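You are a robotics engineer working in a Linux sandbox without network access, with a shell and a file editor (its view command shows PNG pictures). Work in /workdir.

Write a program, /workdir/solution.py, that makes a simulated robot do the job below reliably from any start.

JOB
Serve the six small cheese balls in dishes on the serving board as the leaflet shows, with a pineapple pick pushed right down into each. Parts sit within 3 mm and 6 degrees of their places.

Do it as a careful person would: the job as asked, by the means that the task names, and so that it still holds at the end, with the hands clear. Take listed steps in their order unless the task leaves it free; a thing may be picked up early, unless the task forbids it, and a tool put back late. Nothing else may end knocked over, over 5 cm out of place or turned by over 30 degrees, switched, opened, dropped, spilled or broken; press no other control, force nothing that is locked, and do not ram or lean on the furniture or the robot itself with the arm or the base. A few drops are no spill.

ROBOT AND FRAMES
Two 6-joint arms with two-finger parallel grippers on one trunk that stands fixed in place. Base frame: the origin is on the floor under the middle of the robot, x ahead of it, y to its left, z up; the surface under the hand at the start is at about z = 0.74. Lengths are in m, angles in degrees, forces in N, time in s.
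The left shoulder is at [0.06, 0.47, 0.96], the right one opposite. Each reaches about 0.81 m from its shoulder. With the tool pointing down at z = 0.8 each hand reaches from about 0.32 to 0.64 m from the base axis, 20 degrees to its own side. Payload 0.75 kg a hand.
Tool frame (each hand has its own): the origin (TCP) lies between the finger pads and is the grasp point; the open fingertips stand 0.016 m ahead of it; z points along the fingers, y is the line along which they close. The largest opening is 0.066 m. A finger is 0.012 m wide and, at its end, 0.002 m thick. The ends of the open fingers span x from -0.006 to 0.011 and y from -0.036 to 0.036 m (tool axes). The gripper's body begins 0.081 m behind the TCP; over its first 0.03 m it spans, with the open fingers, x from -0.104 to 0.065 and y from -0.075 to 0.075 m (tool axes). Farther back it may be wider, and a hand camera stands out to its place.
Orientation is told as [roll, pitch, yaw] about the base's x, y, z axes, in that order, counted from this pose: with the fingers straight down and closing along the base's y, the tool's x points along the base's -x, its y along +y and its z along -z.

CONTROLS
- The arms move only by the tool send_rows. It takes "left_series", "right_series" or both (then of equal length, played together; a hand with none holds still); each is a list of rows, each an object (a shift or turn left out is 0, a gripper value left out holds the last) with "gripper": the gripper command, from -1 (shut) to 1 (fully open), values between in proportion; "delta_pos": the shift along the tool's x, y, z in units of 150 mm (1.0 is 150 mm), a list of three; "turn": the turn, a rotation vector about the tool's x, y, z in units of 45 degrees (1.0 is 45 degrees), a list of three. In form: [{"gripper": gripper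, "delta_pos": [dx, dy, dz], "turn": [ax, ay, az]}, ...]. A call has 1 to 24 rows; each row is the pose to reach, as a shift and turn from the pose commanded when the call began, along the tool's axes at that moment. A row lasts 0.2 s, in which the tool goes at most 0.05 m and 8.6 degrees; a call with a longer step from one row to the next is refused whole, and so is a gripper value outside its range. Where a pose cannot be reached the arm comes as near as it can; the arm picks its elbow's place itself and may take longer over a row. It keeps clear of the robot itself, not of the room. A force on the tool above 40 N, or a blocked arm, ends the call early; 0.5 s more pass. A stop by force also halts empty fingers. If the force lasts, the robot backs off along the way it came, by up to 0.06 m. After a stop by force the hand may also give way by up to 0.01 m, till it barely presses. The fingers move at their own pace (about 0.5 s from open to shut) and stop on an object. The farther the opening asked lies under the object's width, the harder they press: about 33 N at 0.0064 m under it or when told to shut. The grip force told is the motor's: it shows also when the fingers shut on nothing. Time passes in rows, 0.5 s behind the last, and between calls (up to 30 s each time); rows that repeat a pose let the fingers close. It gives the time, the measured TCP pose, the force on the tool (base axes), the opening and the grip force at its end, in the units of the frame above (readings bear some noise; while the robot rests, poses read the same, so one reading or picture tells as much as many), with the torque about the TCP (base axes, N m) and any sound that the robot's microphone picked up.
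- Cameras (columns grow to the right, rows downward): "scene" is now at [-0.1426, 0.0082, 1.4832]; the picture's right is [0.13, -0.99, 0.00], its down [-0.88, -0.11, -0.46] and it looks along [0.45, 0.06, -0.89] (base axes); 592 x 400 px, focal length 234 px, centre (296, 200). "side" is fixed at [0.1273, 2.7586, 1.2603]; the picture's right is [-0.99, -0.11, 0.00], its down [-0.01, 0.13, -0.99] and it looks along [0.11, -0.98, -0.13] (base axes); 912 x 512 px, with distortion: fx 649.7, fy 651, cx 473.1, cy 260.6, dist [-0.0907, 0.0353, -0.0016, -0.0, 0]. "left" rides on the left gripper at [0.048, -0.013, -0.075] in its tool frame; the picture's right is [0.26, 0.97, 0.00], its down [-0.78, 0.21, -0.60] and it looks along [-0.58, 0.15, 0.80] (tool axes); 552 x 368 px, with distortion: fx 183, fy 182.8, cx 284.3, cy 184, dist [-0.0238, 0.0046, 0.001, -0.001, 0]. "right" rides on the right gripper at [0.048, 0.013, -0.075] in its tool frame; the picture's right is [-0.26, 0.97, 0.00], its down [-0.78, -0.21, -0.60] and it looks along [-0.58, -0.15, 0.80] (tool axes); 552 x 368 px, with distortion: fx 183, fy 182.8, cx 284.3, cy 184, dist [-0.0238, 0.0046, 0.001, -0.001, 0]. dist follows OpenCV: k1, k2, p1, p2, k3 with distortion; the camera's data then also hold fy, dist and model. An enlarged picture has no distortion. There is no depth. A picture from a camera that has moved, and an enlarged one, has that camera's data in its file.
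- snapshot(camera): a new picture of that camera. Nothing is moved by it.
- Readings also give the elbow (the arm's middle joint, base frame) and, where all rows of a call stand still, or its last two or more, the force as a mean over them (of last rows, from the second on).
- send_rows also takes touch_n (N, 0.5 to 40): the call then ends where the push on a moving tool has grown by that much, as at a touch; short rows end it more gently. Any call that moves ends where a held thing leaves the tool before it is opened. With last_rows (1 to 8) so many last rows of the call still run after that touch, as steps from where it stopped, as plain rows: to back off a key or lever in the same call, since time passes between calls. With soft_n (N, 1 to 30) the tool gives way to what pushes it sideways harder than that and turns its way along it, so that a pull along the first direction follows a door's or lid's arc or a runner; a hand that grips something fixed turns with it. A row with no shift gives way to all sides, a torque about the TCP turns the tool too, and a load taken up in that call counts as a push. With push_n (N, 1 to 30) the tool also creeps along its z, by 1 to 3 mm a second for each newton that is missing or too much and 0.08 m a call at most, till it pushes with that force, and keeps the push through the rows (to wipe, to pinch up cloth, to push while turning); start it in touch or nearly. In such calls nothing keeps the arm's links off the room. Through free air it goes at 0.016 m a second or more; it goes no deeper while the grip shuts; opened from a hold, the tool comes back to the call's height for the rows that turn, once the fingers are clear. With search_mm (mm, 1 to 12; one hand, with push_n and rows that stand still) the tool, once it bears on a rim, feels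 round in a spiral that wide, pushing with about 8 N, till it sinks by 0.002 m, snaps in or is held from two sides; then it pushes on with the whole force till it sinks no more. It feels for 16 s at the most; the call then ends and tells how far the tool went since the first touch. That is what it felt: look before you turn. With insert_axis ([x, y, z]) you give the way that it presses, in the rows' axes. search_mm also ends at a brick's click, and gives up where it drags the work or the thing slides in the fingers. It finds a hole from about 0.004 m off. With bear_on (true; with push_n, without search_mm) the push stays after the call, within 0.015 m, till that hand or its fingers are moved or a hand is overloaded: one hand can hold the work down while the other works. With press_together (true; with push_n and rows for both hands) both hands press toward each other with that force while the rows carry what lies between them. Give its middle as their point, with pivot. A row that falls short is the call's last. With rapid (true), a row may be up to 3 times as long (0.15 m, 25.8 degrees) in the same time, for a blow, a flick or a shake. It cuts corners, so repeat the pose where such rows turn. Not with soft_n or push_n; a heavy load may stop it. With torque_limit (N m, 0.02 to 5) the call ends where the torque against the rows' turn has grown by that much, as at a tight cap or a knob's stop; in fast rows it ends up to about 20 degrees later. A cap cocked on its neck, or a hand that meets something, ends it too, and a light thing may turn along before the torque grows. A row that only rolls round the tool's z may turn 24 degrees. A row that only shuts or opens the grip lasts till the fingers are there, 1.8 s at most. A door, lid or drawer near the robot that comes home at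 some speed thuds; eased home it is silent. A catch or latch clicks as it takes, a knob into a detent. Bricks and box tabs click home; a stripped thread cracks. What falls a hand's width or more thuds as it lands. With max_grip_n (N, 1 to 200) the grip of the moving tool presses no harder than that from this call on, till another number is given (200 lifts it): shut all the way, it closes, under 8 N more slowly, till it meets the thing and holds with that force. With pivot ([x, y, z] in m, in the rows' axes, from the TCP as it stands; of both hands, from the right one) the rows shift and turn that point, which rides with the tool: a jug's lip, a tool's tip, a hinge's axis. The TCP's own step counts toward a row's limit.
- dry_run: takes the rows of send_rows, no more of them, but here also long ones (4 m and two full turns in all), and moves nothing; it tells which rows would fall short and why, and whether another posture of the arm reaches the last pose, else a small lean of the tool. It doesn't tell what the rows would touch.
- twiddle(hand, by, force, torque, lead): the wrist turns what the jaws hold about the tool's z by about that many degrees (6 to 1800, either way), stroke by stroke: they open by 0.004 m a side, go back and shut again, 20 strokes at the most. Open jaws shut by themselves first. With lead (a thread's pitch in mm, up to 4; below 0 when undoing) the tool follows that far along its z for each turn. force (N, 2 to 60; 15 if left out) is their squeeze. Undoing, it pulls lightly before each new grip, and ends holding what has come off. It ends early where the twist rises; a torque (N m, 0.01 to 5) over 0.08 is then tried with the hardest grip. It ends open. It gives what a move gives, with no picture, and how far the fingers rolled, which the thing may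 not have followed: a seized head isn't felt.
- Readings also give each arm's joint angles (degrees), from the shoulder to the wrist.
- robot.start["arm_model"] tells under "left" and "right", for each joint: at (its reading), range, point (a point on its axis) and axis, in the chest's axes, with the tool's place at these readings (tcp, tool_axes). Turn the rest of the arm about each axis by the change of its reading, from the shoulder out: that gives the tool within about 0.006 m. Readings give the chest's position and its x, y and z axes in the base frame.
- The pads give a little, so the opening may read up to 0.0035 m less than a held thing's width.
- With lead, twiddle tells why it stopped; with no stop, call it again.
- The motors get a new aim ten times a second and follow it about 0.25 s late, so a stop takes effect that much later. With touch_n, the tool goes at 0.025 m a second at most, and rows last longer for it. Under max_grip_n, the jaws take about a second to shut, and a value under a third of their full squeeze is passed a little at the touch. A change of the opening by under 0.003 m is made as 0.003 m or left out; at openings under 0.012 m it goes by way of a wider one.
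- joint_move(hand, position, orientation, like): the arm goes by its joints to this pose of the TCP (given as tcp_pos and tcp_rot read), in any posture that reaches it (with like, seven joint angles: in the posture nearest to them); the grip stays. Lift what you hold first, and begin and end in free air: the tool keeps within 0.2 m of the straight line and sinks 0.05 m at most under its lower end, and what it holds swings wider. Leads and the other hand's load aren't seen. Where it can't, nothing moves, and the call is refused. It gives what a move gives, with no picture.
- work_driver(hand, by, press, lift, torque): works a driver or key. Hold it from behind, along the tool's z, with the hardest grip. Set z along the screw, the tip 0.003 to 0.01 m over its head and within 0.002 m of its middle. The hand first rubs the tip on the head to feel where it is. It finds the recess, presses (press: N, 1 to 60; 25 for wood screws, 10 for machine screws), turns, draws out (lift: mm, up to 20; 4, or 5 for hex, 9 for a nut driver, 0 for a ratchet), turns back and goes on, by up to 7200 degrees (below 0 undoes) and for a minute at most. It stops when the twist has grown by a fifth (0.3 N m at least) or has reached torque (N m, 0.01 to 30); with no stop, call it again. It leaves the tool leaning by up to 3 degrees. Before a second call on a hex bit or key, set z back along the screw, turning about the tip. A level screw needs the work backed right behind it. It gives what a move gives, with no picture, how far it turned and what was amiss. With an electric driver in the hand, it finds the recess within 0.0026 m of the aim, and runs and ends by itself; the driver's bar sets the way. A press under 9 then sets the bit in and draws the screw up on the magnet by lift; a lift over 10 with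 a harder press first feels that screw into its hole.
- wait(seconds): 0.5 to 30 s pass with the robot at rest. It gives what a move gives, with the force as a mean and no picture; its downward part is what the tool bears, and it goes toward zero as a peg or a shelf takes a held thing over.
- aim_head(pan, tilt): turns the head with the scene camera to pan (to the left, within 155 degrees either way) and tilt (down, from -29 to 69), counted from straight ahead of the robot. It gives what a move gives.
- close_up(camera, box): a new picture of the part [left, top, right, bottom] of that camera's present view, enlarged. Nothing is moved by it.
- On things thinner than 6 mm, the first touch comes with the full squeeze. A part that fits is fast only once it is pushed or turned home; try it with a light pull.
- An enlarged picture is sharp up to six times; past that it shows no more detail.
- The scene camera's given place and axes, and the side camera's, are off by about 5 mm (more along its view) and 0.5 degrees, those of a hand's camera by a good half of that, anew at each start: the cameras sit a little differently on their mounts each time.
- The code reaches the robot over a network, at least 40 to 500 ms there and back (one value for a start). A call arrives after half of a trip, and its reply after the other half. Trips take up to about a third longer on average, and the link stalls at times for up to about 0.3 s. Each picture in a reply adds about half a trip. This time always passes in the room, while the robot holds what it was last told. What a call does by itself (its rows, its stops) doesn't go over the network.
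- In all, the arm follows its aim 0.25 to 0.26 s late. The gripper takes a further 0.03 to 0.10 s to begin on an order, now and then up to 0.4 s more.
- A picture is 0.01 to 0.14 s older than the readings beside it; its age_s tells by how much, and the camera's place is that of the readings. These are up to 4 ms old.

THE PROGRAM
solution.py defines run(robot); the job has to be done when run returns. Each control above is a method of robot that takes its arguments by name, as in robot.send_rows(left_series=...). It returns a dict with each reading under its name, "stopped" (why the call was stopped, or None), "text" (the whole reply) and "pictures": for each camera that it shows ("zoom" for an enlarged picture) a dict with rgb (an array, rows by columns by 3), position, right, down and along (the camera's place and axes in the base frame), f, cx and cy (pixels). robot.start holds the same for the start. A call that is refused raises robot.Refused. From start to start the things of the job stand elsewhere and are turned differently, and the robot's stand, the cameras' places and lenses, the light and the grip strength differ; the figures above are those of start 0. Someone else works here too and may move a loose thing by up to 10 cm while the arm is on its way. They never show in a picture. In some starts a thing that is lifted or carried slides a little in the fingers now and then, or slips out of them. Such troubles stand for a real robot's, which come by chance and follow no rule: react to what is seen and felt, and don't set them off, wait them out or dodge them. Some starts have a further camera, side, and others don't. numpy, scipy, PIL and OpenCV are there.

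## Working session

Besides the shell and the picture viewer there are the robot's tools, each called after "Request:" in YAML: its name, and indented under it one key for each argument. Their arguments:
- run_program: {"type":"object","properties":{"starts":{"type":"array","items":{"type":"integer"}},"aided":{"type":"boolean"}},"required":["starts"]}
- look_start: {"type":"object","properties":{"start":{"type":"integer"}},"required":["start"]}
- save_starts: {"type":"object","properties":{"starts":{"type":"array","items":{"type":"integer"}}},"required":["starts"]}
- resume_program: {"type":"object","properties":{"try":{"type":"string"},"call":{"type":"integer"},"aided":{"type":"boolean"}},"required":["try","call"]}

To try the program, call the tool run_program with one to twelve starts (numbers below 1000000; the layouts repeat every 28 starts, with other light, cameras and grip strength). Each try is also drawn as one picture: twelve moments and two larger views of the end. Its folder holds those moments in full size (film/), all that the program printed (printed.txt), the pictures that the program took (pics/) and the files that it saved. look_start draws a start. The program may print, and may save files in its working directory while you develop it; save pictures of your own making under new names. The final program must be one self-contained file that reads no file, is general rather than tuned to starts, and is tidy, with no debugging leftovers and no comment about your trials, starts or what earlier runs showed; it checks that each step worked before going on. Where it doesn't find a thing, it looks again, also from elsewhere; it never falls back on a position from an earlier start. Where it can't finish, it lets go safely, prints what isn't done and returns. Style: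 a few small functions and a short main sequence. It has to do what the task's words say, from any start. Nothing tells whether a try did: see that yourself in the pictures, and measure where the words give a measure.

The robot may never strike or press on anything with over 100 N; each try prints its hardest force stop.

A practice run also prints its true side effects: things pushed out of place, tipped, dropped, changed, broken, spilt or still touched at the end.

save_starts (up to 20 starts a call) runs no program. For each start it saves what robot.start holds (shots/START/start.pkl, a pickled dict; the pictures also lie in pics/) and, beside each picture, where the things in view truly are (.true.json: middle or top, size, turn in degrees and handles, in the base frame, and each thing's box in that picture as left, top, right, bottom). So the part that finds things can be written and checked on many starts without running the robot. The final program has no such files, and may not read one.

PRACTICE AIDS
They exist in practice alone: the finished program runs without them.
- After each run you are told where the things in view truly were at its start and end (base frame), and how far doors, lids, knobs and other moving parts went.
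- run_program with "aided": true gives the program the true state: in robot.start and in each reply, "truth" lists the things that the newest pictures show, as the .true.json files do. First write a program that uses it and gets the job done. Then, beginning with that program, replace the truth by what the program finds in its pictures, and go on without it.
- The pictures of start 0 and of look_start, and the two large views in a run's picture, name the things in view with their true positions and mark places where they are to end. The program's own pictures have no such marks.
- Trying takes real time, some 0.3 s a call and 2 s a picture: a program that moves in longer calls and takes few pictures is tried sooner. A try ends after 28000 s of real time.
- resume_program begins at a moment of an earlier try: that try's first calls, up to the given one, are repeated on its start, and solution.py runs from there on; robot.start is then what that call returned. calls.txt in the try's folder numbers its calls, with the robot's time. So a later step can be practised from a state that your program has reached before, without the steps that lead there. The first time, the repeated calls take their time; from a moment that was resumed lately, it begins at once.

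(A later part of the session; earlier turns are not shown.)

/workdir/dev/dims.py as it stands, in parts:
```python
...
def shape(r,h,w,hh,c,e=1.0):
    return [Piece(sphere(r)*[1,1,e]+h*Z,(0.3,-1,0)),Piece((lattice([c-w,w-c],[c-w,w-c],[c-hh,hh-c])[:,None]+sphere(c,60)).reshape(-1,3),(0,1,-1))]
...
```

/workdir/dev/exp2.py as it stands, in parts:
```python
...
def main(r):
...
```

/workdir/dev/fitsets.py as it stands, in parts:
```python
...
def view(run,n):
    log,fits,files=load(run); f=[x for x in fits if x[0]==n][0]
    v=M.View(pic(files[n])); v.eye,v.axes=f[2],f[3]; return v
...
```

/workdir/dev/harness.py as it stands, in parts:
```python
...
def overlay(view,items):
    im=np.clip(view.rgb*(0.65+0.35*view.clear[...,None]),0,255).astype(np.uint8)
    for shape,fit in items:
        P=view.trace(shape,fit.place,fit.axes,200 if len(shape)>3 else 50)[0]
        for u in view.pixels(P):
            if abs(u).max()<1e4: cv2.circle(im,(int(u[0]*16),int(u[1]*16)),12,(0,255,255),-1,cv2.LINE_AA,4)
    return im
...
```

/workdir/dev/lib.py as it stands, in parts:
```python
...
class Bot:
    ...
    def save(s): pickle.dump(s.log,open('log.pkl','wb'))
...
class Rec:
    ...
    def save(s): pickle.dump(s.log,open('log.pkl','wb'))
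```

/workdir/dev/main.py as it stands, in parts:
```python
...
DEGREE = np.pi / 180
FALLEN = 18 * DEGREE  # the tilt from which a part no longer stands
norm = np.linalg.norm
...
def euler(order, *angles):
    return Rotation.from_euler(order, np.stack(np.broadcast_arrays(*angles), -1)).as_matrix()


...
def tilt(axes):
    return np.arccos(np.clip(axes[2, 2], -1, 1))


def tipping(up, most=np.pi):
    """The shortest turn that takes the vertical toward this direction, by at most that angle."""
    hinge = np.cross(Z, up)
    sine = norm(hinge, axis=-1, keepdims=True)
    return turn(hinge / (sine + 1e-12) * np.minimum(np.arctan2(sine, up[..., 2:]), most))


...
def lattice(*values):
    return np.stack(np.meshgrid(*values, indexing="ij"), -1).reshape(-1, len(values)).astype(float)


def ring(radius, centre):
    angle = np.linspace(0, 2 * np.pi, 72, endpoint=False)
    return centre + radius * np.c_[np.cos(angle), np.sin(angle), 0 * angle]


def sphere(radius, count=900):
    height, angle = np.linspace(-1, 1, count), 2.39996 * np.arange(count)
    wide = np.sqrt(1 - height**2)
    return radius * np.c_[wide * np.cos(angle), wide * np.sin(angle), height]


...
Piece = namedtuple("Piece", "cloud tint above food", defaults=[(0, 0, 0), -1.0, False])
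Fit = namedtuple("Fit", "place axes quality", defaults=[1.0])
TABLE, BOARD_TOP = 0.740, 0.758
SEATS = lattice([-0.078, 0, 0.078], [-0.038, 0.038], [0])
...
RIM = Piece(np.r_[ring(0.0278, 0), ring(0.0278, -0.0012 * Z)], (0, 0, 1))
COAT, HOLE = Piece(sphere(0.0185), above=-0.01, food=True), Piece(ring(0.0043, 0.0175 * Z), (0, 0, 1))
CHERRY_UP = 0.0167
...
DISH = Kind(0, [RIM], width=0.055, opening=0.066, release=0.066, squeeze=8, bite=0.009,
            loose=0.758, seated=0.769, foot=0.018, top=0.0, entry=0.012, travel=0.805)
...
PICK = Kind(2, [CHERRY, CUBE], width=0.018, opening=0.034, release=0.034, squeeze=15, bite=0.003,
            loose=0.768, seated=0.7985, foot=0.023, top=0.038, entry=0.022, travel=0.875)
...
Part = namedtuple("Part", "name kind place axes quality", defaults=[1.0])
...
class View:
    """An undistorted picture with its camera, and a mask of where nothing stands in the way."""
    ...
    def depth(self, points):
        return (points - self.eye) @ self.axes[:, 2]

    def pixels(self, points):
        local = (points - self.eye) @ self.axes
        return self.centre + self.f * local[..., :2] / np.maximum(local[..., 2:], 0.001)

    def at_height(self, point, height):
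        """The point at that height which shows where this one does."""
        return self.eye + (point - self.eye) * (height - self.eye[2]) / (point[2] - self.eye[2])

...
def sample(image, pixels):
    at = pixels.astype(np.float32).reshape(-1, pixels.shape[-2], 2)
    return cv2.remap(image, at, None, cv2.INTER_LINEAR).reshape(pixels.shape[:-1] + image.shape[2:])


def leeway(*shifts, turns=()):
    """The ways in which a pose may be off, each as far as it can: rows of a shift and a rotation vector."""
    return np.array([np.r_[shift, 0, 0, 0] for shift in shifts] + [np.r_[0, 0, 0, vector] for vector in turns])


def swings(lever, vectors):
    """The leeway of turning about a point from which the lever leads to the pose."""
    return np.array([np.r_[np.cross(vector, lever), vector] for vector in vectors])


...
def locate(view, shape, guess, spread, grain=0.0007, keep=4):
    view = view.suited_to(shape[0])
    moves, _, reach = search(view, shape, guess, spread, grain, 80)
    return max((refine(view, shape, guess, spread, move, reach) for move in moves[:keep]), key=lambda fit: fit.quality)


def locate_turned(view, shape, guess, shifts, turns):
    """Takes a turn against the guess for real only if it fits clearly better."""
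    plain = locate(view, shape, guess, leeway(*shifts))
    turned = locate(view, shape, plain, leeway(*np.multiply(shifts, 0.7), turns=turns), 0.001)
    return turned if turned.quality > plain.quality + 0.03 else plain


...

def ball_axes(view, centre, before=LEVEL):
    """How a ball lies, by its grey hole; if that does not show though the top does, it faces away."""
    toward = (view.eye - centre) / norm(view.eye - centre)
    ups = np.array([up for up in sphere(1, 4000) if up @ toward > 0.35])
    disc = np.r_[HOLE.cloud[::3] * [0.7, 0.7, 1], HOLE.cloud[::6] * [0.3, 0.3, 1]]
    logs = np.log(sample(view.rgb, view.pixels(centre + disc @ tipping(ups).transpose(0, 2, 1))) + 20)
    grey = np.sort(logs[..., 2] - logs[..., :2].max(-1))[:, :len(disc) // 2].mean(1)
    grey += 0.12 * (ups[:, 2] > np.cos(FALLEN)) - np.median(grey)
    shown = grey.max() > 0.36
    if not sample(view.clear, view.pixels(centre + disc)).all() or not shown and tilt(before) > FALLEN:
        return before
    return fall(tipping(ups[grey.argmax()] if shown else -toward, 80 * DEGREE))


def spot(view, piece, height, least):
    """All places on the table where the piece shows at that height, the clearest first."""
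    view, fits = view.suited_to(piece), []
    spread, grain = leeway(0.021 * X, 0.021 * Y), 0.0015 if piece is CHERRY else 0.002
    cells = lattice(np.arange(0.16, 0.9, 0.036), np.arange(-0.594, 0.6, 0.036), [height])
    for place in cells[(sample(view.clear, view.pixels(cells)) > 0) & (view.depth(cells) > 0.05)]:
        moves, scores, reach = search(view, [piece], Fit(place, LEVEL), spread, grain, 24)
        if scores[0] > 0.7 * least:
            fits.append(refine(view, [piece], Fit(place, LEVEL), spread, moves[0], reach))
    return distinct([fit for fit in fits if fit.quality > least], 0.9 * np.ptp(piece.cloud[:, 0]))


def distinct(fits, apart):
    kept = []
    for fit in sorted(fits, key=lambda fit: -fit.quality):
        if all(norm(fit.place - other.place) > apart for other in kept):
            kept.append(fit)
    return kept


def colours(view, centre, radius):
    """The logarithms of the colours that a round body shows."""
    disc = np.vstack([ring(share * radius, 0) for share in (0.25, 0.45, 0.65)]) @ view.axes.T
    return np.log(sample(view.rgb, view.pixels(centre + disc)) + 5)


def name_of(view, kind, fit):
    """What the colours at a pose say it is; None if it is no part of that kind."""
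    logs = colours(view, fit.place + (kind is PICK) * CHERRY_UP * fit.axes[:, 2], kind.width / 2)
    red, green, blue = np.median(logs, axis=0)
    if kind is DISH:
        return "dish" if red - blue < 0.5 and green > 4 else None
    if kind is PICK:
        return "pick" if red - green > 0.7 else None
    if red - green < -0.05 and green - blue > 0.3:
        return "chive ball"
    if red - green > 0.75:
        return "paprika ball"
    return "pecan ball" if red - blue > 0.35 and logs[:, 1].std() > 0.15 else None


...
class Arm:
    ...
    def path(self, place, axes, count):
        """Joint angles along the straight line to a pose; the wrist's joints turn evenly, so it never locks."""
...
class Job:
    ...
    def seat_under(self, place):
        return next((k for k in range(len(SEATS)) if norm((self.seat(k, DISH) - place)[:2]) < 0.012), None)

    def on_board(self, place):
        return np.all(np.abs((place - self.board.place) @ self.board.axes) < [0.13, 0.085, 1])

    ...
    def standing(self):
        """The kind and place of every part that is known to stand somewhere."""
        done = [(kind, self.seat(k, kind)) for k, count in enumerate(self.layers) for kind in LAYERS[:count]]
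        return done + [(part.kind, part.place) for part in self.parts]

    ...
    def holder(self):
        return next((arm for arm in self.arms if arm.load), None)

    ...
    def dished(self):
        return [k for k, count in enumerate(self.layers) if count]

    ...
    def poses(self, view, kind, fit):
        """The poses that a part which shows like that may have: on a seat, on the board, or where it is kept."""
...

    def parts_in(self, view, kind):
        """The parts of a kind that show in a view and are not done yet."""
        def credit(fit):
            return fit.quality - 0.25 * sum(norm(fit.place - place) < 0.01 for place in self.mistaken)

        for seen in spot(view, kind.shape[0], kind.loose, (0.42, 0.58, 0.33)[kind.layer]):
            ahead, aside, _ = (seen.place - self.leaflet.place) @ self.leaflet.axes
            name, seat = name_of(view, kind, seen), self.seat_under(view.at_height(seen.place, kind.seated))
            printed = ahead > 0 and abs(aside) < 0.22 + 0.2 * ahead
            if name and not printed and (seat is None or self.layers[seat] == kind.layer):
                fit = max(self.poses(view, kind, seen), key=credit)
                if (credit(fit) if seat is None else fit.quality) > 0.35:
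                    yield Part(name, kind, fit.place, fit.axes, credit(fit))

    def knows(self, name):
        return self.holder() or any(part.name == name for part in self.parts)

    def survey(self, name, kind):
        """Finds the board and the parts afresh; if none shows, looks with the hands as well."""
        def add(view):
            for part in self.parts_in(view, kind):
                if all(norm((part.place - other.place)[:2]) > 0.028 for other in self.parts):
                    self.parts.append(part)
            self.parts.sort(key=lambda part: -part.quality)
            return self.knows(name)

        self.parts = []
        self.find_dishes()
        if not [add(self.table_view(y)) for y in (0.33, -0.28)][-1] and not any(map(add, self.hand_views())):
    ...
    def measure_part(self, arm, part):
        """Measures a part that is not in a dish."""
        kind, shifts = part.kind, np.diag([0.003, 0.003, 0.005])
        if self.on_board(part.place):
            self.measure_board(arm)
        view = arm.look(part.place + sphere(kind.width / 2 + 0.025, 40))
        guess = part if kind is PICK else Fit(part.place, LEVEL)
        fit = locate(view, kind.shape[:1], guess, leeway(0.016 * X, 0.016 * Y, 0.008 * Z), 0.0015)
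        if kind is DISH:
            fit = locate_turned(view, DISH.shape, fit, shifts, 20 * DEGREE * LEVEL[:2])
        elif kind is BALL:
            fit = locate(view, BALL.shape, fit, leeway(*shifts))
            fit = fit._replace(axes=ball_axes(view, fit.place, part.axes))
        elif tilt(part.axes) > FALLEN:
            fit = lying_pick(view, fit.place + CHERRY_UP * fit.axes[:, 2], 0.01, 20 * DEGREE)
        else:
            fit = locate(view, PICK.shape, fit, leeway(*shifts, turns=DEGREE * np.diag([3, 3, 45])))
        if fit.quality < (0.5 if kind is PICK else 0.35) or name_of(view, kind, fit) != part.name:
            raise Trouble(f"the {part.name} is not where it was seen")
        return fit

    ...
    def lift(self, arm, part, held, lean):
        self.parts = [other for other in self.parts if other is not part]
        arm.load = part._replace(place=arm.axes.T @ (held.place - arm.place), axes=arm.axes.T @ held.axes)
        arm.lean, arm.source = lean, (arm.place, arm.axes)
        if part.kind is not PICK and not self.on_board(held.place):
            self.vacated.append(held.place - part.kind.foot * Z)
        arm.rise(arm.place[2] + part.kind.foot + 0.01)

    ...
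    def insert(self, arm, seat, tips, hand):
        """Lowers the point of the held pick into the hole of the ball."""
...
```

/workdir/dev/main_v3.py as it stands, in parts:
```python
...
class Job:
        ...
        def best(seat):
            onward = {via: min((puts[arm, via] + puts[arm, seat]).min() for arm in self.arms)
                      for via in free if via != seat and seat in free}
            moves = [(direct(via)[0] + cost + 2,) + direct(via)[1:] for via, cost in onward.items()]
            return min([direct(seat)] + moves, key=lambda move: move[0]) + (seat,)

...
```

View /workdir/pics/m.png

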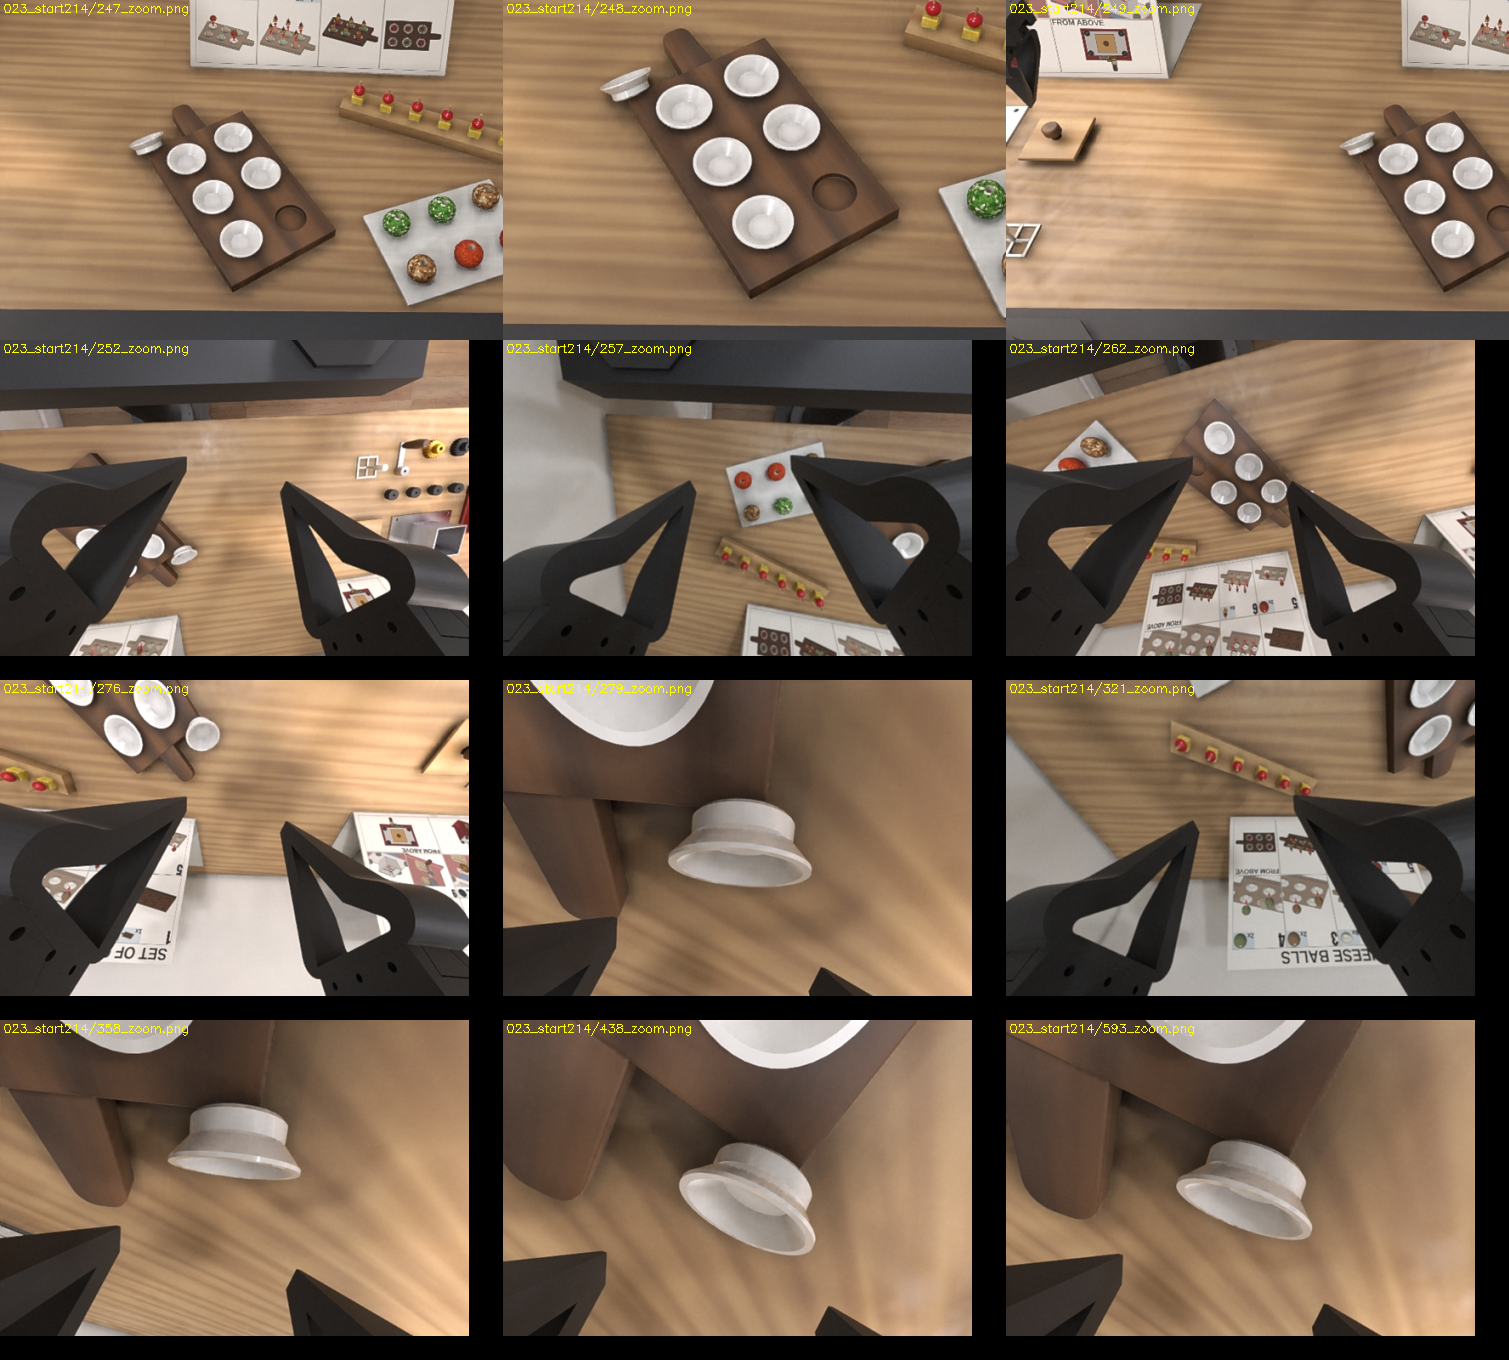

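```bash
cd /workdir; cat dev/harness.py; ls runs/023_start214/pics | grep -v png | head -8; cat runs/023_start214/pics/279_zoom.json
```

```text
"""dev only: logs calls, fits and truth comparisons"""
import sys,pickle,time,os,traceback
import numpy as np, cv2
np.set_printoptions(suppress=True,precision=1,linewidth=170)
import main as M
class Rec:
    def __init__(s,robot): s._r=robot; s.start=dict(robot.start); s.Refused=robot.Refused; s.log=[]; s.truth=robot.start.get('truth'); s.t=0
    def __getattr__(s,n):
        def f(**k):
            r=getattr(s._r,n)(**k); s.log.append((n,k,{a:b for a,b in r.items() if a!='pictures'}))
            if 'pictures' in r and r['pictures'] and 'truth' in r: s.truth=r['truth']
            s.t=r.get('time',s.t)
            if r.get('stopped'): print('   STOPPED',len(s.log),r['text'][:400].replace('\n',' | '))
            else:
                for line in r.get('text','').split('\n'):
                    if any(w in line.lower() for w in ('short','sound','heard','thud','slid','slip')): print('   TEXT',len(s.log),line[:200])
            return r
        return f
def overlay(view,items):
    im=np.clip(view.rgb*(0.65+0.35*view.clear[...,None]),0,255).astype(np.uint8)
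    for shape,fit in items:
        P=view.trace(shape,fit.place,fit.axes,200 if len(shape)>3 else 50)[0]
        for u in view.pixels(P):
            if abs(u).max()<1e4: cv2.circle(im,(int(u[0]*16),int(u[1]*16)),12,(0,255,255),-1,cv2.LINE_AA,4)
    return im
def label(shape):
    if len(shape)>3: return 'board'
    if len(shape)==3: return 'cherry++'
    for n in ('RIM','COAT','CHERRY','LEAFLET','RECESS','HOLE'):
        if np.array_equal(shape[0].cloud,getattr(M,n).cloud): return n.lower()+('+' if len(shape)>1 else '')
    return 'fingers'
TRUE={'rim':('dish',0.009),'coat':('ball',-0.002),'cherry':('pineapple',-0.0075),'board':('board',0.009)}
def restore(r,st):
    """a Job in a saved state"""
    for side,a in zip(M.SHOULDERS,st['arms']):
        v=a['lens']; r.start.setdefault('pictures',{})
        r.start['pictures']=dict(r.start['pictures'] or {}); r.start['pictures'][side]=dict(rgb=v.rgb,position=v.eye,right=v.axes[:,0],down=v.axes[:,1],along=v.axes[:,2],f=v.f,cx=v.centre[0]+.5,cy=v.centre[1]+.5)
    if 'left_tcp_pos' not in r.start: r.start.update({k:v for k,v in r.wait(seconds=0.5).items() if k!='pictures'})
    job=M.Job(r); job.__dict__.update(st['job'])
    for arm,a in zip(job.arms,st['arms']): arm.__dict__.update(a); arm.note(r.start)
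    return job
def run(robot,patch=None,main=None):
    sys.stdout=open('out.txt','w',buffering=1); os.makedirs('fits',exist_ok=True)
    r=Rec(robot); t0=time.time(); quiet=[0]; saved=[]
    locate=M.locate; views={}
    def loc(view,shape,guess,spread,*grain,**kw):
        f=locate(view,shape,guess,spread,*grain,**kw)
        if quiet[0]: return f
        n=len(r.log); name=label(shape); err=''
        key=TRUE.get(name.rstrip('+'))
        if r.truth and key:
            T=[(np.array(t['centre'])+key[1]*M.Z-(0.03*np.array([np.cos(np.radians(t['yaw'])),np.sin(np.radians(t['yaw'])),0]) if name=='board' else 0),t) for t in r.truth if key[0] in t['name']]
            if T: p,t=min(T,key=lambda a:M.norm(a[0]-f.place)); err='| true %s err %s tilt %s yaw %s'%(p*1000,(f.place-p)*1000,t['tilt'],t['yaw'])
        print('   %d %s q%.2f d%s turn%s %s'%(n,name,f.quality,(f.place-guess.place)*1000,np.degrees(M.turn_of(f.axes@guess.axes.T)),err))
        views.setdefault(n,[]).append((shape,f)); cv2.imwrite('fits/%04d.jpg'%n,overlay(view,views[n])[...,::-1])
        saved.append((n,name,view.eye,view.axes,guess.place,guess.axes,spread,grain,tuple(f)))
        return f
    M.locate=loc
    def hush(owner,name):
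        g=getattr(owner,name)
        def f(*a,**k):
            quiet[0]+=1
            try: return g(*a,**k)
            finally: quiet[0]-=1
        setattr(owner,name,f)
    hush(M,'find_board'); hush(M.Job,'poses'); hush(M,'lying_pick')
    lp=M.lying_pick
    def lp2(view,cherry,*a):
        f=lp(view,cherry,*a)
        if not quiet[0]:
            n=len(r.log); print('   %d lying q%.2f %s tilt %.0f az %.0f'%(n,f.quality,f.place*1000,np.degrees(M.tilt(f.axes)),np.degrees(np.arctan2(f.axes[1,2],f.axes[0,2]))))
            views.setdefault(n,[]).append((M.PICK.shape,f)); cv2.imwrite('fits/%04d.jpg'%n,overlay(view,views[n][-1:])[...,::-1])
        return f
    M.lying_pick=lp2
    ba=M.ball_axes
    def ba2(view,centre,*a):
        o=ba(view,centre,*a)
        if M.tilt(o)>0.1: print('   %d ball_axes tilt %.0f az %.0f'%(len(r.log),np.degrees(M.tilt(o)),np.degrees(np.arctan2(o[1,2],o[0,2]))))
        return o
    M.ball_axes=ba2
    def after(owner,name,show):
        g=getattr(owner,name)
        def f(*a,**k):
            o=g(*a,**k); print('[%d %.0fs %.0fs] %s'%(len(r.log),r.t,time.time()-t0,name),show(o,*a)); return o
        setattr(owner,name,f)
    after(M.Job,'find_board',lambda o,j:(j.board.place*1000,round(np.degrees(M.heading(j.board.axes)),1),round(float(j.board.quality),2)))
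    after(M.Job,'survey',lambda o,j,*a:' '.join('%s(%d,%d,%d,%d)'%(p.name[:5]+'_'*int(M.tilt(p.axes)>M.FALLEN),*p.place*1000,p.quality*100) for p in j.parts))
    after(M.Job,'choose',lambda o,j,*a:'NO MOVE' if not o else '%s %s %s lean %d seat %d goal %d'%(o[1].side,o[2].name+(' FALLEN%d'%np.degrees(M.tilt(o[2].axes)) if M.tilt(o[2].axes)>M.FALLEN and not o[1].load else ''),o[2].place*1000,round(np.degrees(o[3])),o[4],o[5]))
    after(M.Job,'misfit',lambda o,j,*a:'%.2f %s'%(o,j.layers))
    after(M.Arm,'learn',lambda o,a,*b:(a.side,o,np.degrees(a.errors[:9]),a.errors[9:]*1000))
    grip=M.Arm.grip
    def g(a,w,**k):
        grip(a,w,**k); print('   %d grip %.1f -> %.1f at %s q %s'%(len(r.log),w*1000,a.width*1000,a.place*1000,np.degrees(a.q).round()))
    M.Arm.grip=g
    go=M.Arm.go
    def g2(a,place,axes,within=0.003,*b,**k):
        n=len(r.log)
        try: return go(a,place,axes,within,*b,**k)
        finally:
            if within<0.002 or len(r.log)-n>3: print('   %d go x%d miss %s'%(len(r.log),len(r.log)-n,(a.place-place)*1000))
    M.Arm.go=g2
    if patch: patch(M,r)
    try: (main or M.run)(r)
    except Exception: traceback.print_exc(file=sys.stdout)
    finally:
        print('END calls',len(r.log),'sim',r.t,'real',round(time.time()-t0))
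        pickle.dump(r.log,open('log.pkl','wb')); pickle.dump(saved,open('fits.pkl','wb'))

def layout_of(r):
    from layouts import layout
    b=[t for t in r.start['truth'] if 'board' in t['name']][0]['centre']
    return min(range(28),key=lambda s:M.norm(np.array([t for t in layout(s) if 'board' in t['name']][0]['centre'])-b))
def dropper(plan,seats=(0,3)):
    """short job with parts let fall on the way; plan: {(layer, nth put): share of the way}"""
    def patch(M,r):
        M.STEPS[:]=[('dish',M.DISH,seats),('pecan ball',M.BALL,seats),('pick',M.PICK,seats)]
        M.Job.review=lambda j:None
        put=M.Job.put; count=M.Counter()
        def p(j,arm,seat,final):
            kind=arm.load.kind; count[kind.layer]+=1; share=plan.get((kind.layer,count[kind.layer]))
            if share is not None:
                goal=j.seat(seat,kind); (c,),(hand,)=j.postures(arm,kind,goal,j.board.axes,[arm.lean],True)
                j.park(but=arm); at=(1-share)*arm.place+share*goal; at[2]=kind.travel
                arm.rise(kind.travel); arm.step(at,hand if share>0.4 else arm.axes); arm.load=None; arm.grip(0.05)
                print('   %d DROPPED at'%len(r.log),arm.place*1000); raise M.Trouble('dropped on purpose')
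            return put(j,arm,seat,final)
        M.Job.put=p
    return patch
def keep_states(M,r):
    adv=M.Job.advance; states={}
    def a(j,*s):
        states[len(r.log)]=pickle.dumps(dict(job={k:v for k,v in j.__dict__.items() if k not in('robot','arms','lens')},
            arms=[{k:v for k,v in x.__dict__.items() if k not in('robot','on_snap','lens')} for x in j.arms]))
        pickle.dump(states,open('states.pkl','wb')); return adv(j,*s)
    M.Job.advance=a
def mixed(robot,plans):
    def patch(M,r):
        s=layout_of(r); print('layout',s)
        if s in plans: dropper(plans[s])(M,r)
    run(robot,patch)
000_left.json
000_right.json
000_scene.json
000_side.json
004_zoom.json
005_zoom.json
009_zoom.json
010_zoom.json
{"position": [0.4197, 0.1461, 0.8792], "right": [-0.588, 0.8049, -0.0796], "down": [0.4145, 0.3844, 0.8248], "along": [0.6946, 0.452, -0.5597], "f": 366.1, "cx": 264.0, "cy": 381.7, "age_s": 0.016}
```

```bash
cd /workdir; cp dev/main.py dev/main_v5.py; cat > dev/t30.py <<'EOF'
import sys,json,time; sys.path.insert(0,'/workdir/dev')
import numpy as np, cv2, main as M, harness as H
from PIL import Image
def load(p):
    d=json.load(open(p+'.json')); d['rgb']=np.array(Image.open(p+'.png').convert('RGB')); return M.View(d)
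if __name__=='__main__':
    P='runs/023_start214/pics/'
    ims=[]
    for n in (279,358,438,593,247,248,252,276):
        v=load(P+'%03d_zoom'%n); best=[]
        BOWL=M.Piece(np.r_[M.RIM.cloud,M.ring(0.0195,-0.018*M.Z)],M.RIM.tint)
        mid=np.array([0.471,0.181,0.759]); t0=time.time()
        for up in M.sphere(1,40):
            ray=(mid-v.eye)/M.norm(mid-v.eye); ax=M.tipping(up+1e-6)
            sp=np.r_[M.leeway(0.02*M.X,0.02*M.Y,0.01*ray),M.swings(0.009*up,20*M.DEGREE*ax.T[:2])]
            best.append(M.locate(v,[M.RIM,BOWL],M.Fit(mid+0.009*up,ax),sp,0.002,2))
        best.sort(key=lambda f:-f.quality)
        print(n,'%.1fs'%(time.time()-t0),' | '.join('q%.2f %s t%d a%d'%(f.quality,(f.place*1e3).round(),np.degrees(M.tilt(f.axes)),np.degrees(np.arctan2(f.axes[1,2],f.axes[0,2]))) for f in best[:5]))
        ims.append(H.overlay(v,[([M.RIM,BOWL],best[0])])[:368,:552])
    Image.fromarray(np.vstack([np.hstack(ims[:2]),np.hstack(ims[2:4])])).save('pics/m.png')
EOF
python3 dev/t30.py
```

```text
279 9.2s q0.79 [481. 185. 766.] t43 a33 | q0.79 [480. 185. 766.] t43 a33 | q0.79 [480. 185. 766.] t43 a33 | q0.76 [479. 184. 764.] t73 a33 | q0.76 [478. 184. 764.] t73 a33
358 8.7s q0.85 [483. 186. 765.] t42 a33 | q0.84 [483. 186. 765.] t42 a33 | q0.82 [482. 185. 766.] t42 a33 | q0.70 [480. 184. 764.] t120 a-146 | q0.66 [481. 185. 765.] t137 a-146
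438 8.6s q0.82 [481. 187. 766.] t42 a33 | q0.82 [481. 187. 766.] t42 a33 | q0.81 [481. 187. 766.] t42 a33 | q0.81 [481. 187. 766.] t42 a33 | q0.75 [479. 190. 758.] t84 a45
593 8.8s q0.88 [482. 188. 765.] t42 a33 | q0.85 [482. 188. 764.] t42 a33 | q0.81 [481. 186. 767.] t42 a33 | q0.81 [481. 186. 767.] t42 a33 | q0.74 [479. 185. 765.] t73 a39
247 6.2s q0.82 [489. 188. 763.] t57 a28 | q0.82 [489. 187. 764.] t57 a29 | q0.80 [487. 186. 767.] t41 a33 | q0.79 [488. 186. 766.] t41 a32 | q0.71 [488. 186. 766.] t42 a30
248 6.3s q0.84 [489. 189. 763.] t57 a28 | q0.84 [488. 188. 764.] t57 a29 | q0.84 [487. 188. 766.] t41 a31 | q0.84 [487. 188. 766.] t41 a32 | q0.83 [486. 188. 766.] t41 a32
252 8.3s q0.92 [477. 193. 764.] t41 a31 | q0.91 [479. 191. 758.] t88 a7 | q0.90 [477. 194. 765.] t42 a33 | q0.90 [479. 192. 759.] t87 a8 | q0.89 [477. 193. 765.] t42 a29
276 8.9s q0.94 [476. 183. 765.] t42 a34 | q0.94 [476. 183. 765.] t43 a35 | q0.93 [476. 183. 766.] t43 a32 | q0.92 [472. 181. 765.] t40 a-173 | q0.92 [476. 183. 766.] t45 a32
```

View /workdir/pics/m.png

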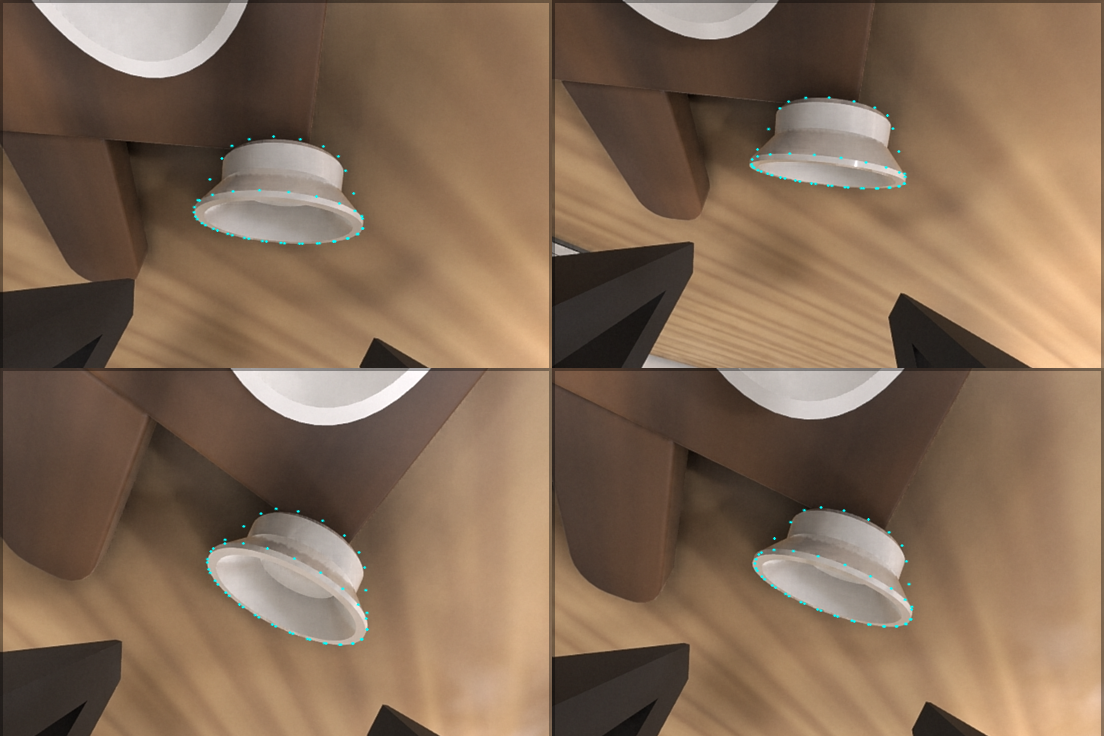

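```bash
cd /workdir; python3 - <<'EOF'
p='dev/main.py'; s=open(p).read()
def rep(a,b):
    global s
    assert s.count(a)==1,(s.count(a),a); s=s.replace(a,b)
rep('''COAT, HOLE = Piece''','''BOWL = Piece(np.r_[RIM.cloud, ring(0.019, -0.0168 * Z), ring(0.0178, -0.018 * Z)], RIM.tint)
COAT, HOLE = Piece''')
rep('''def ball_axes(view''','''def tipped_dish(view, middle):
    """The likeliest pose of a dish that shows about there, turned any way."""
    ray, fits = (middle - view.eye) / norm(middle - view.eye), []
    for axes in tipping(sphere(1, 40) + 1e-6):
        lever = DISH.foot / 2 * axes[:, 2]
        spread = np.r_[leeway(0.02 * X, 0.02 * Y, 0.012 * ray), swings(lever, 20 * DEGREE * axes.T[:2])]
        fits.append(locate(view, [RIM, BOWL], Fit(middle + lever, axes), spread, 0.002, 2))
    return max(fits, key=lambda fit: fit.quality)


def ball_axes(view''')
rep('''    logs = colours(view, fit.place + (kind is PICK) * CHERRY_UP * fit.axes[:, 2], kind.width / 2)
''','''    logs = colours(view, fit.place + (-DISH.foot / 2, 0, CHERRY_UP)[kind.layer] * fit.axes[:, 2], kind.width / 2)
''')
rep('''    def parts_in(self, view, kind):''','''    def sightings(self, view, kind):
        """Where parts of a kind seem to stand; if that leaves a dish missing, also where one seems to lean."""
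        yield from spot(view, kind.shape[0], kind.loose, (0.42, 0.58, 0.33)[kind.layer])
        if kind is DISH and len(self.dished()) + len(self.parts) + bool(self.holder()) < len(SEATS):
            yield from distinct([fit._replace(axes=axes) for axes in euler("ZY", np.arange(8) * np.pi / 4, 40 * DEGREE)
                                 for fit in spot(view, BOWL._replace(cloud=BOWL.cloud @ axes.T), 0.765, 0.6)], 0.04)

    def parts_in(self, view, kind):''')
rep('''        for seen in spot(view, kind.shape[0], kind.loose, (0.42, 0.58, 0.33)[kind.layer]):
''','''        for seen in self.sightings(view, kind):
''')
rep('''            fit = locate_turned(view, DISH.shape, fit, shifts, 20 * DEGREE * LEVEL[:2])
''','''            fit = locate_turned(view, DISH.shape, fit, shifts, 20 * DEGREE * LEVEL[:2])
            if fit.quality < 0.8 or max(tilt(fit.axes), tilt(part.axes)) > FALLEN:
                tipped = tipped_dish(view, part.place - DISH.foot / 2 * part.axes[:, 2])
                fit = tipped if tipped.quality > max(fit.quality - 0.1, 0.55) else fit
''')
rep('''        if part.kind is not PICK and not self.on_board(held.place):''','''        if part.kind is not PICK and tilt(held.axes) < FALLEN and not self.on_board(held.place):''')
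open(p,'w').write(s)
EOF
awk 'length>120' dev/main.py
cat > dev/t31.py <<'EOF'
import sys,time; sys.path.insert(0,'/workdir/dev')
import numpy as np, main as M
from t30 import load
P='runs/023_start214/pics/'
for n in (249,250,252,276):
    v=load(P+'%03d_zoom'%n); t0=time.time()
    F=M.distinct([fit._replace(axes=axes) for axes in M.euler("ZY", np.arange(8) * np.pi / 4, 40 * M.DEGREE) for fit in M.spot(v, M.BOWL._replace(cloud=M.BOWL.cloud @ axes.T), 0.765, 0.45)], 0.04)
    print(n,'%.1fs'%(time.time()-t0),' | '.join('q%.2f %s a%d %s'%(f.quality,(f.place*1e3).round()[:2],np.degrees(np.arctan2(f.axes[1,2],f.axes[0,2])),M.name_of(v,M.DISH,f)) for f in F))
for n in (279,358,438,593):
    v=load(P+'%03d_zoom'%n); f=M.tipped_dish(v,np.array([0.471,0.181,0.75])); print(n,'q%.2f %s t%d'%(f.quality,(f.place*1e3).round(),np.degrees(M.tilt(f.axes))),M.name_of(v,M.DISH,f))
EOF
python3 dev/t31.py; grep -h ' rim q' runs/022_start*/out.txt | awk '{print substr($3,2)}' | sort -n | awk '{a[NR]=$1}END{print NR,a[int(NR*.02)],a[int(NR*.1)],a[int(NR*.25)],a[int(NR*.5)]}'
```

```text
249 7.6s q0.65 [430.  18.] a180 dish | q0.65 [389.  84.] a180 dish | q0.64 [455. 126.] a180 dish | q0.62 [321.  43.] a180 dish | q0.58 [358. -35.] a0 None | q0.50 [715. 457.] a0 None | q0.49 [579. 165.] a0 None | q0.48 [603. -22.] a0 None | q0.47 [577. 114.] a0 None | q0.46 [484.  59.] a180 dish | q0.46 [646. 459.] a0 None
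250 7.9s q0.65 [430.  19.] a180 dish | q0.61 [321.  43.] a180 dish | q0.55 [ 672. -329.] a0 None | q0.54 [ 612. -166.] a0 None | q0.53 [ 665. -441.] a0 None | q0.52 [ 747. -352.] a0 None | q0.51 [ 668. -389.] a0 None | q0.51 [ 607. -235.] a0 None | q0.49 [ 603. -331.] a0 None | q0.49 [ 755. -556.] a0 None | q0.49 [ 676. -568.] a0 None | q0.48 [ 605. -278.] a0 None | q0.48 [559.  80.] a0 None | q0.48 [ 790. -374.] a0 None | q0.47 [615. -94.] a0 None | q0.47 [491.  57.] a45 dish | q0.46 [ 578. -486.] a0 None
252 14.8s q0.82 [477. 194.] a45 dish | q0.63 [411. -20.] a89 None | q0.53 [577. 596.] a0 dish | q0.53 [446. 129.] a-135 dish | q0.52 [550. 113.] a0 None | q0.50 [702. 343.] a0 None | q0.50 [697. 270.] a0 None | q0.47 [487. 248.] a0 dish | q0.46 [657.  13.] a-45 dish | q0.45 [585. 307.] a0 None
276 14.8s q0.97 [475. 183.] a45 dish | q0.95 [440. 118.] a89 dish | q0.58 [ 867. -270.] a-45 dish | q0.55 [482.  58.] a89 dish | q0.51 [704. 233.] a0 None | q0.51 [661. 236.] a0 None | q0.49 [682. 329.] a0 None | q0.47 [905. -22.] a89 dish | q0.46 [818. 233.] a0 None
279 q0.91 [480. 185. 766.] t43 dish
358 q0.87 [482. 185. 767.] t42 dish
438 q0.92 [481. 187. 766.] t42 dish
593 q0.91 [481. 186. 767.] t42 dish
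3377 0.73 0.80 0.90 0.92
```

```bash
cd /workdir; python3 - <<'EOF'
p='dev/main.py'; s=open(p).read()
def rep(a,b):
    global s
    assert s.count(a)==1,(s.count(a),a); s=s.replace(a,b)
rep('''def distinct(fits''','''def pale_spots(view):
    """The places on the table that are much paler than what lies round them, the clearest first."""
    cells = table_cells(view, 0.008, BOARD_TOP)
    logs = np.log(view.rgb + 5)
    inside, outside = (sample(2 * logs[..., 2] - logs[..., 0], view.pixels(cells[:, None] + ring(r, 0) @ view.axes.T))
                       for r in (0.009, 0.037))
    gains = inside.mean(1) - np.quantile(outside, 0.65, axis=1)
    return distinct([Fit(cell, LEVEL, gain) for cell, gain in zip(cells, gains) if gain > 0.4], 0.04)


def distinct(fits''')
rep('''def spot(view, piece''','''def table_cells(view, spacing, height):
    """A lattice of the places on the table that show in a view."""
    cells = lattice(np.arange(0.16, 0.9, spacing), np.arange(-0.594, 0.6, spacing), [height])
    return cells[(sample(view.clear, view.pixels(cells)) > 0) & (view.depth(cells) > 0.05)]


def spot(view, piece''')
rep('''    cells = lattice(np.arange(0.16, 0.9, 0.036), np.arange(-0.594, 0.6, 0.036), [height])
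    for place in cells[(sample(view.clear, view.pixels(cells)) > 0) & (view.depth(cells) > 0.05)]:
''','''    for place in table_cells(view, 0.036, height):
''')
a=s.index('    def sightings(self'); b=s.index('    def knows(self')
s=s[:a]+'''    def printed(self, place):
        """Whether what seems to be at that place is on the leaflet."""
        ahead, aside, _ = (place - self.leaflet.place) @ self.leaflet.axes
        return ahead > 0 and abs(aside) < 0.22 + 0.2 * ahead

    def credit(self, fit):
        return fit.quality - 0.25 * sum(norm(fit.place - place) < 0.01 for place in self.mistaken)

    def parts_in(self, view, kind):
        """The parts of a kind that show in a view and are not done yet."""
        for seen in spot(view, kind.shape[0], kind.loose, (0.42, 0.58, 0.33)[kind.layer]):
            name, seat = name_of(view, kind, seen), self.seat_under(view.at_height(seen.place, kind.seated))
            if name and not self.printed(seen.place) and (seat is None or self.layers[seat] == kind.layer):
                fit = max(self.poses(view, kind, seen), key=self.credit)
                if (self.credit(fit) if seat is None else fit.quality) > 0.35:
                    yield Part(name, kind, fit.place, fit.axes, self.credit(fit))

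    def tipped_dishes_in(self, view):
        """The dishes in a view that lean on something."""
        known = [view.at_height(place, BOARD_TOP) for _, place in self.standing()]
        spots = [fit.place for fit in pale_spots(view)
                 if not self.printed(fit.place) and all(norm(fit.place - place) > 0.028 for place in known)]
        for fit in (tipped_dish(view, place) for place in spots[:3]):
            if self.credit(fit) > 0.65 and name_of(view, DISH, fit):
                yield Part("dish", DISH, fit.place, fit.axes, self.credit(fit))

'''+s[b:]
rep('''        def add(view):
            for part in self.parts_in(view, kind):
                if all(norm((part.place - other.place)[:2]) > 0.028 for other in self.parts):
                    self.parts.append(part)
            self.parts.sort(key=lambda part: -part.quality)
            return self.knows(name)
''','''        def add(view):
            for part in self.parts_in(view, kind):
                if all(norm((part.place - other.place)[:2]) > 0.028 for other in self.parts):
                    self.parts.append(part)
            if kind is DISH and len(self.dished()) + len(self.parts) + bool(self.holder()) < len(SEATS):
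                self.parts += self.tipped_dishes_in(view)
            self.parts.sort(key=lambda part: -part.quality)
            return self.knows(name)
''')
open(p,'w').write(s)
EOF
awk 'length>120' dev/main.py
cat > dev/t31.py <<'EOF'
import sys,time; sys.path.insert(0,'/workdir/dev')
import numpy as np, main as M
from t30 import load
P='runs/023_start214/pics/'
for n in (249,250,252,257,262,276):
    v=load(P+'%03d_zoom'%n); t0=time.time()
    F=M.pale_spots(v)
    print(n,'%.1fs'%(time.time()-t0),' | '.join('%.2f %s'%(f.quality,(f.place*1e3).round()[:2]) for f in F))
    if n in (249,252):
      for g in F[:10]:
        f=M.tipped_dish(v,g.place); print('    q%.2f %s t%d a%d'%(f.quality,(f.place*1e3).round(),np.degrees(M.tilt(f.axes)),np.degrees(np.arctan2(f.axes[1,2],f.axes[0,2]))),M.name_of(v,M.DISH,f))
EOF
python3 dev/t31.py
```

```text
249 0.1s 4.57 [808. -34.] | 3.70 [192. 558.] | 3.37 [192. -18.] | 1.74 [400.  78.] | 1.72 [440.  14.] | 1.71 [328.  30.] | 1.71 [464. 126.] | 1.60 [488.  54.] | 1.14 [488. 182.] | 1.09 [800. 134.] | 1.01 [792. 526.] | 0.99 [656. -26.] | 0.91 [664. 126.] | 0.68 [768. -26.] | 0.53 [400.  14.] | 0.47 [664.  62.] | 0.42 [304.  62.]
    q0.24 [789. -21. 754.] t117 a-90 dish
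    q0.22 [204. 554. 760.] t76 a8 dish
    q0.49 [220.  -9. 762.] t66 a0 dish
    q1.00 [381.  82. 771.] t1 a-59 dish
    q0.99 [427.  18. 762.] t71 a-177 dish
    q1.00 [317.  42. 768.] t0 a-132 dish
    q0.99 [453. 125. 761.] t74 a-167 dish
    q0.99 [494.  60. 761.] t78 a-176 dish
    q0.87 [489. 189. 762.] t57 a28 dish
    q0.46 [795. 145. 757.] t91 a88 dish
250 0.1s 3.74 [808. 102.] | 3.53 [192.  62.] | 3.18 [ 192. -514.] | 1.79 [400.  70.] | 1.74 [440.  14.] | 1.73 [328.  30.] | 1.62 [504.  62.] | 1.33 [ 776. -290.] | 1.19 [ 664. -266.] | 1.19 [ 792. -130.] | 1.15 [ 360. -314.] | 1.14 [ 280. -282.] | 1.12 [ 296. -330.] | 1.10 [ 352. -138.] | 1.02 [ 264. -226.] | 0.92 [ 248. -170.] | 0.88 [ 288. -154.] | 0.87 [ 368. -194.] | 0.85 [ 392. -258.] | 0.82 [680.  86.] | 0.74 [ 792. -250.] | 0.73 [320.  70.] | 0.72 [768.  86.] | 0.69 [664. -26.] | 0.63 [ 808. -314.] | 0.61 [ 720. -298.] | 0.54 [400.  14.]
252 0.1s 2.59 [ 656. -210.] | 1.78 [408.   6.] | 1.72 [688. -74.] | 1.71 [448. 126.] | 1.26 [480. 182.] | 0.88 [192. -50.] | 0.83 [616. 590.] | 0.79 [656. -42.] | 0.75 [192.  -2.] | 0.72 [ 376. -114.] | 0.72 [504. 534.] | 0.72 [712.  22.] | 0.70 [840. 542.] | 0.67 [640. 150.] | 0.66 [744. 142.] | 0.57 [672. 598.] | 0.57 [448. -34.] | 0.53 [544. 558.] | 0.53 [416. -58.] | 0.44 [496.  78.] | 0.43 [ 424. -130.] | 0.42 [448. 486.]
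    q0.11 [ 653. -211.  762.] t65 a26 None
    q0.60 [411.  21. 756.] t96 a43 dish
    q0.36 [673. -58. 761.] t73 a-154 dish
    q0.61 [453. 131. 749.] t146 a66 dish
    q0.92 [478. 193. 763.] t41 a32 dish
    q0.52 [205. -48. 758.] t93 a6 dish
    q0.42 [618. 604. 766.] t26 a-14 dish
    q0.36 [648. -22. 766.] t27 a38 dish
    q0.46 [189. -10. 763.] t60 a172 dish
    q0.34 [ 375. -111.  752.] t134 a54 dish
257 0.1s 2.17 [600. 198.] | 1.66 [640.  70.] | 1.64 [400.  -2.] | 1.63 [ 824. -234.] | 1.34 [320.  46.] | 1.27 [ 768. -122.] | 1.04 [ 328. -370.] | 1.01 [360.  70.] | 0.96 [ 376. -218.] | 0.94 [ 216. -450.] | 0.91 [ 408. -282.] | 0.88 [ 376. -346.] | 0.88 [ 328. -242.] | 0.83 [ 224. -490.] | 0.73 [ 280. -274.] | 0.73 [ 304. -322.] | 0.69 [ 664. -258.] | 0.64 [280.  22.] | 0.64 [712. -18.] | 0.57 [ 248. -226.] | 0.51 [ 752. -258.] | 0.50 [ 352. -154.] | 0.44 [ 432. -322.]
262 0.1s 3.68 [256. 478.] | 1.71 [424.  14.] | 1.63 [448. 134.] | 1.58 [488.  62.] | 1.40 [384.  86.] | 1.32 [328.  38.] | 1.32 [ 304. -154.] | 1.26 [896. 502.] | 1.07 [ 272. -226.] | 1.06 [ 304. -202.] | 1.03 [ 256. -170.] | 1.01 [ 664. -258.] | 0.85 [ 296. -290.] | 0.84 [ 192. -250.] | 0.81 [ 192. -154.] | 0.79 [688. 526.] | 0.79 [ 408. -482.] | 0.78 [288.  38.] | 0.78 [872. 342.] | 0.74 [656. 126.] | 0.73 [ 384. -450.] | 0.70 [ 440. -514.] | 0.70 [ 704. -290.] | 0.61 [624. 558.] | 0.59 [ 472. -546.] | 0.56 [640.   6.] | 0.53 [760. 150.] | 0.51 [656. 270.] | 0.46 [ 448. -410.] | 0.45 [ 528. -426.] | 0.43 [888. 182.] | 0.42 [696. 286.] | 0.42 [ 192. -202.] | 0.41 [ 736. -322.]
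276 0.1s 3.16 [400. 550.] | 2.59 [432. -98.] | 1.71 [432.  -2.] | 1.51 [ 864. -218.] | 1.50 [448. 110.] | 1.43 [488.  62.] | 1.13 [664. 118.] | 1.12 [880. 550.] | 1.02 [472. 166.] | 0.79 [ 888. -250.] | 0.69 [704. 518.] | 0.68 [ 840. -186.] | 0.68 [ 864. -282.] | 0.57 [480.  22.] | 0.46 [608. 526.] | 0.43 [ 880. -514.] | 0.42 [ 584. -234.] | 0.42 [848. 526.]
```

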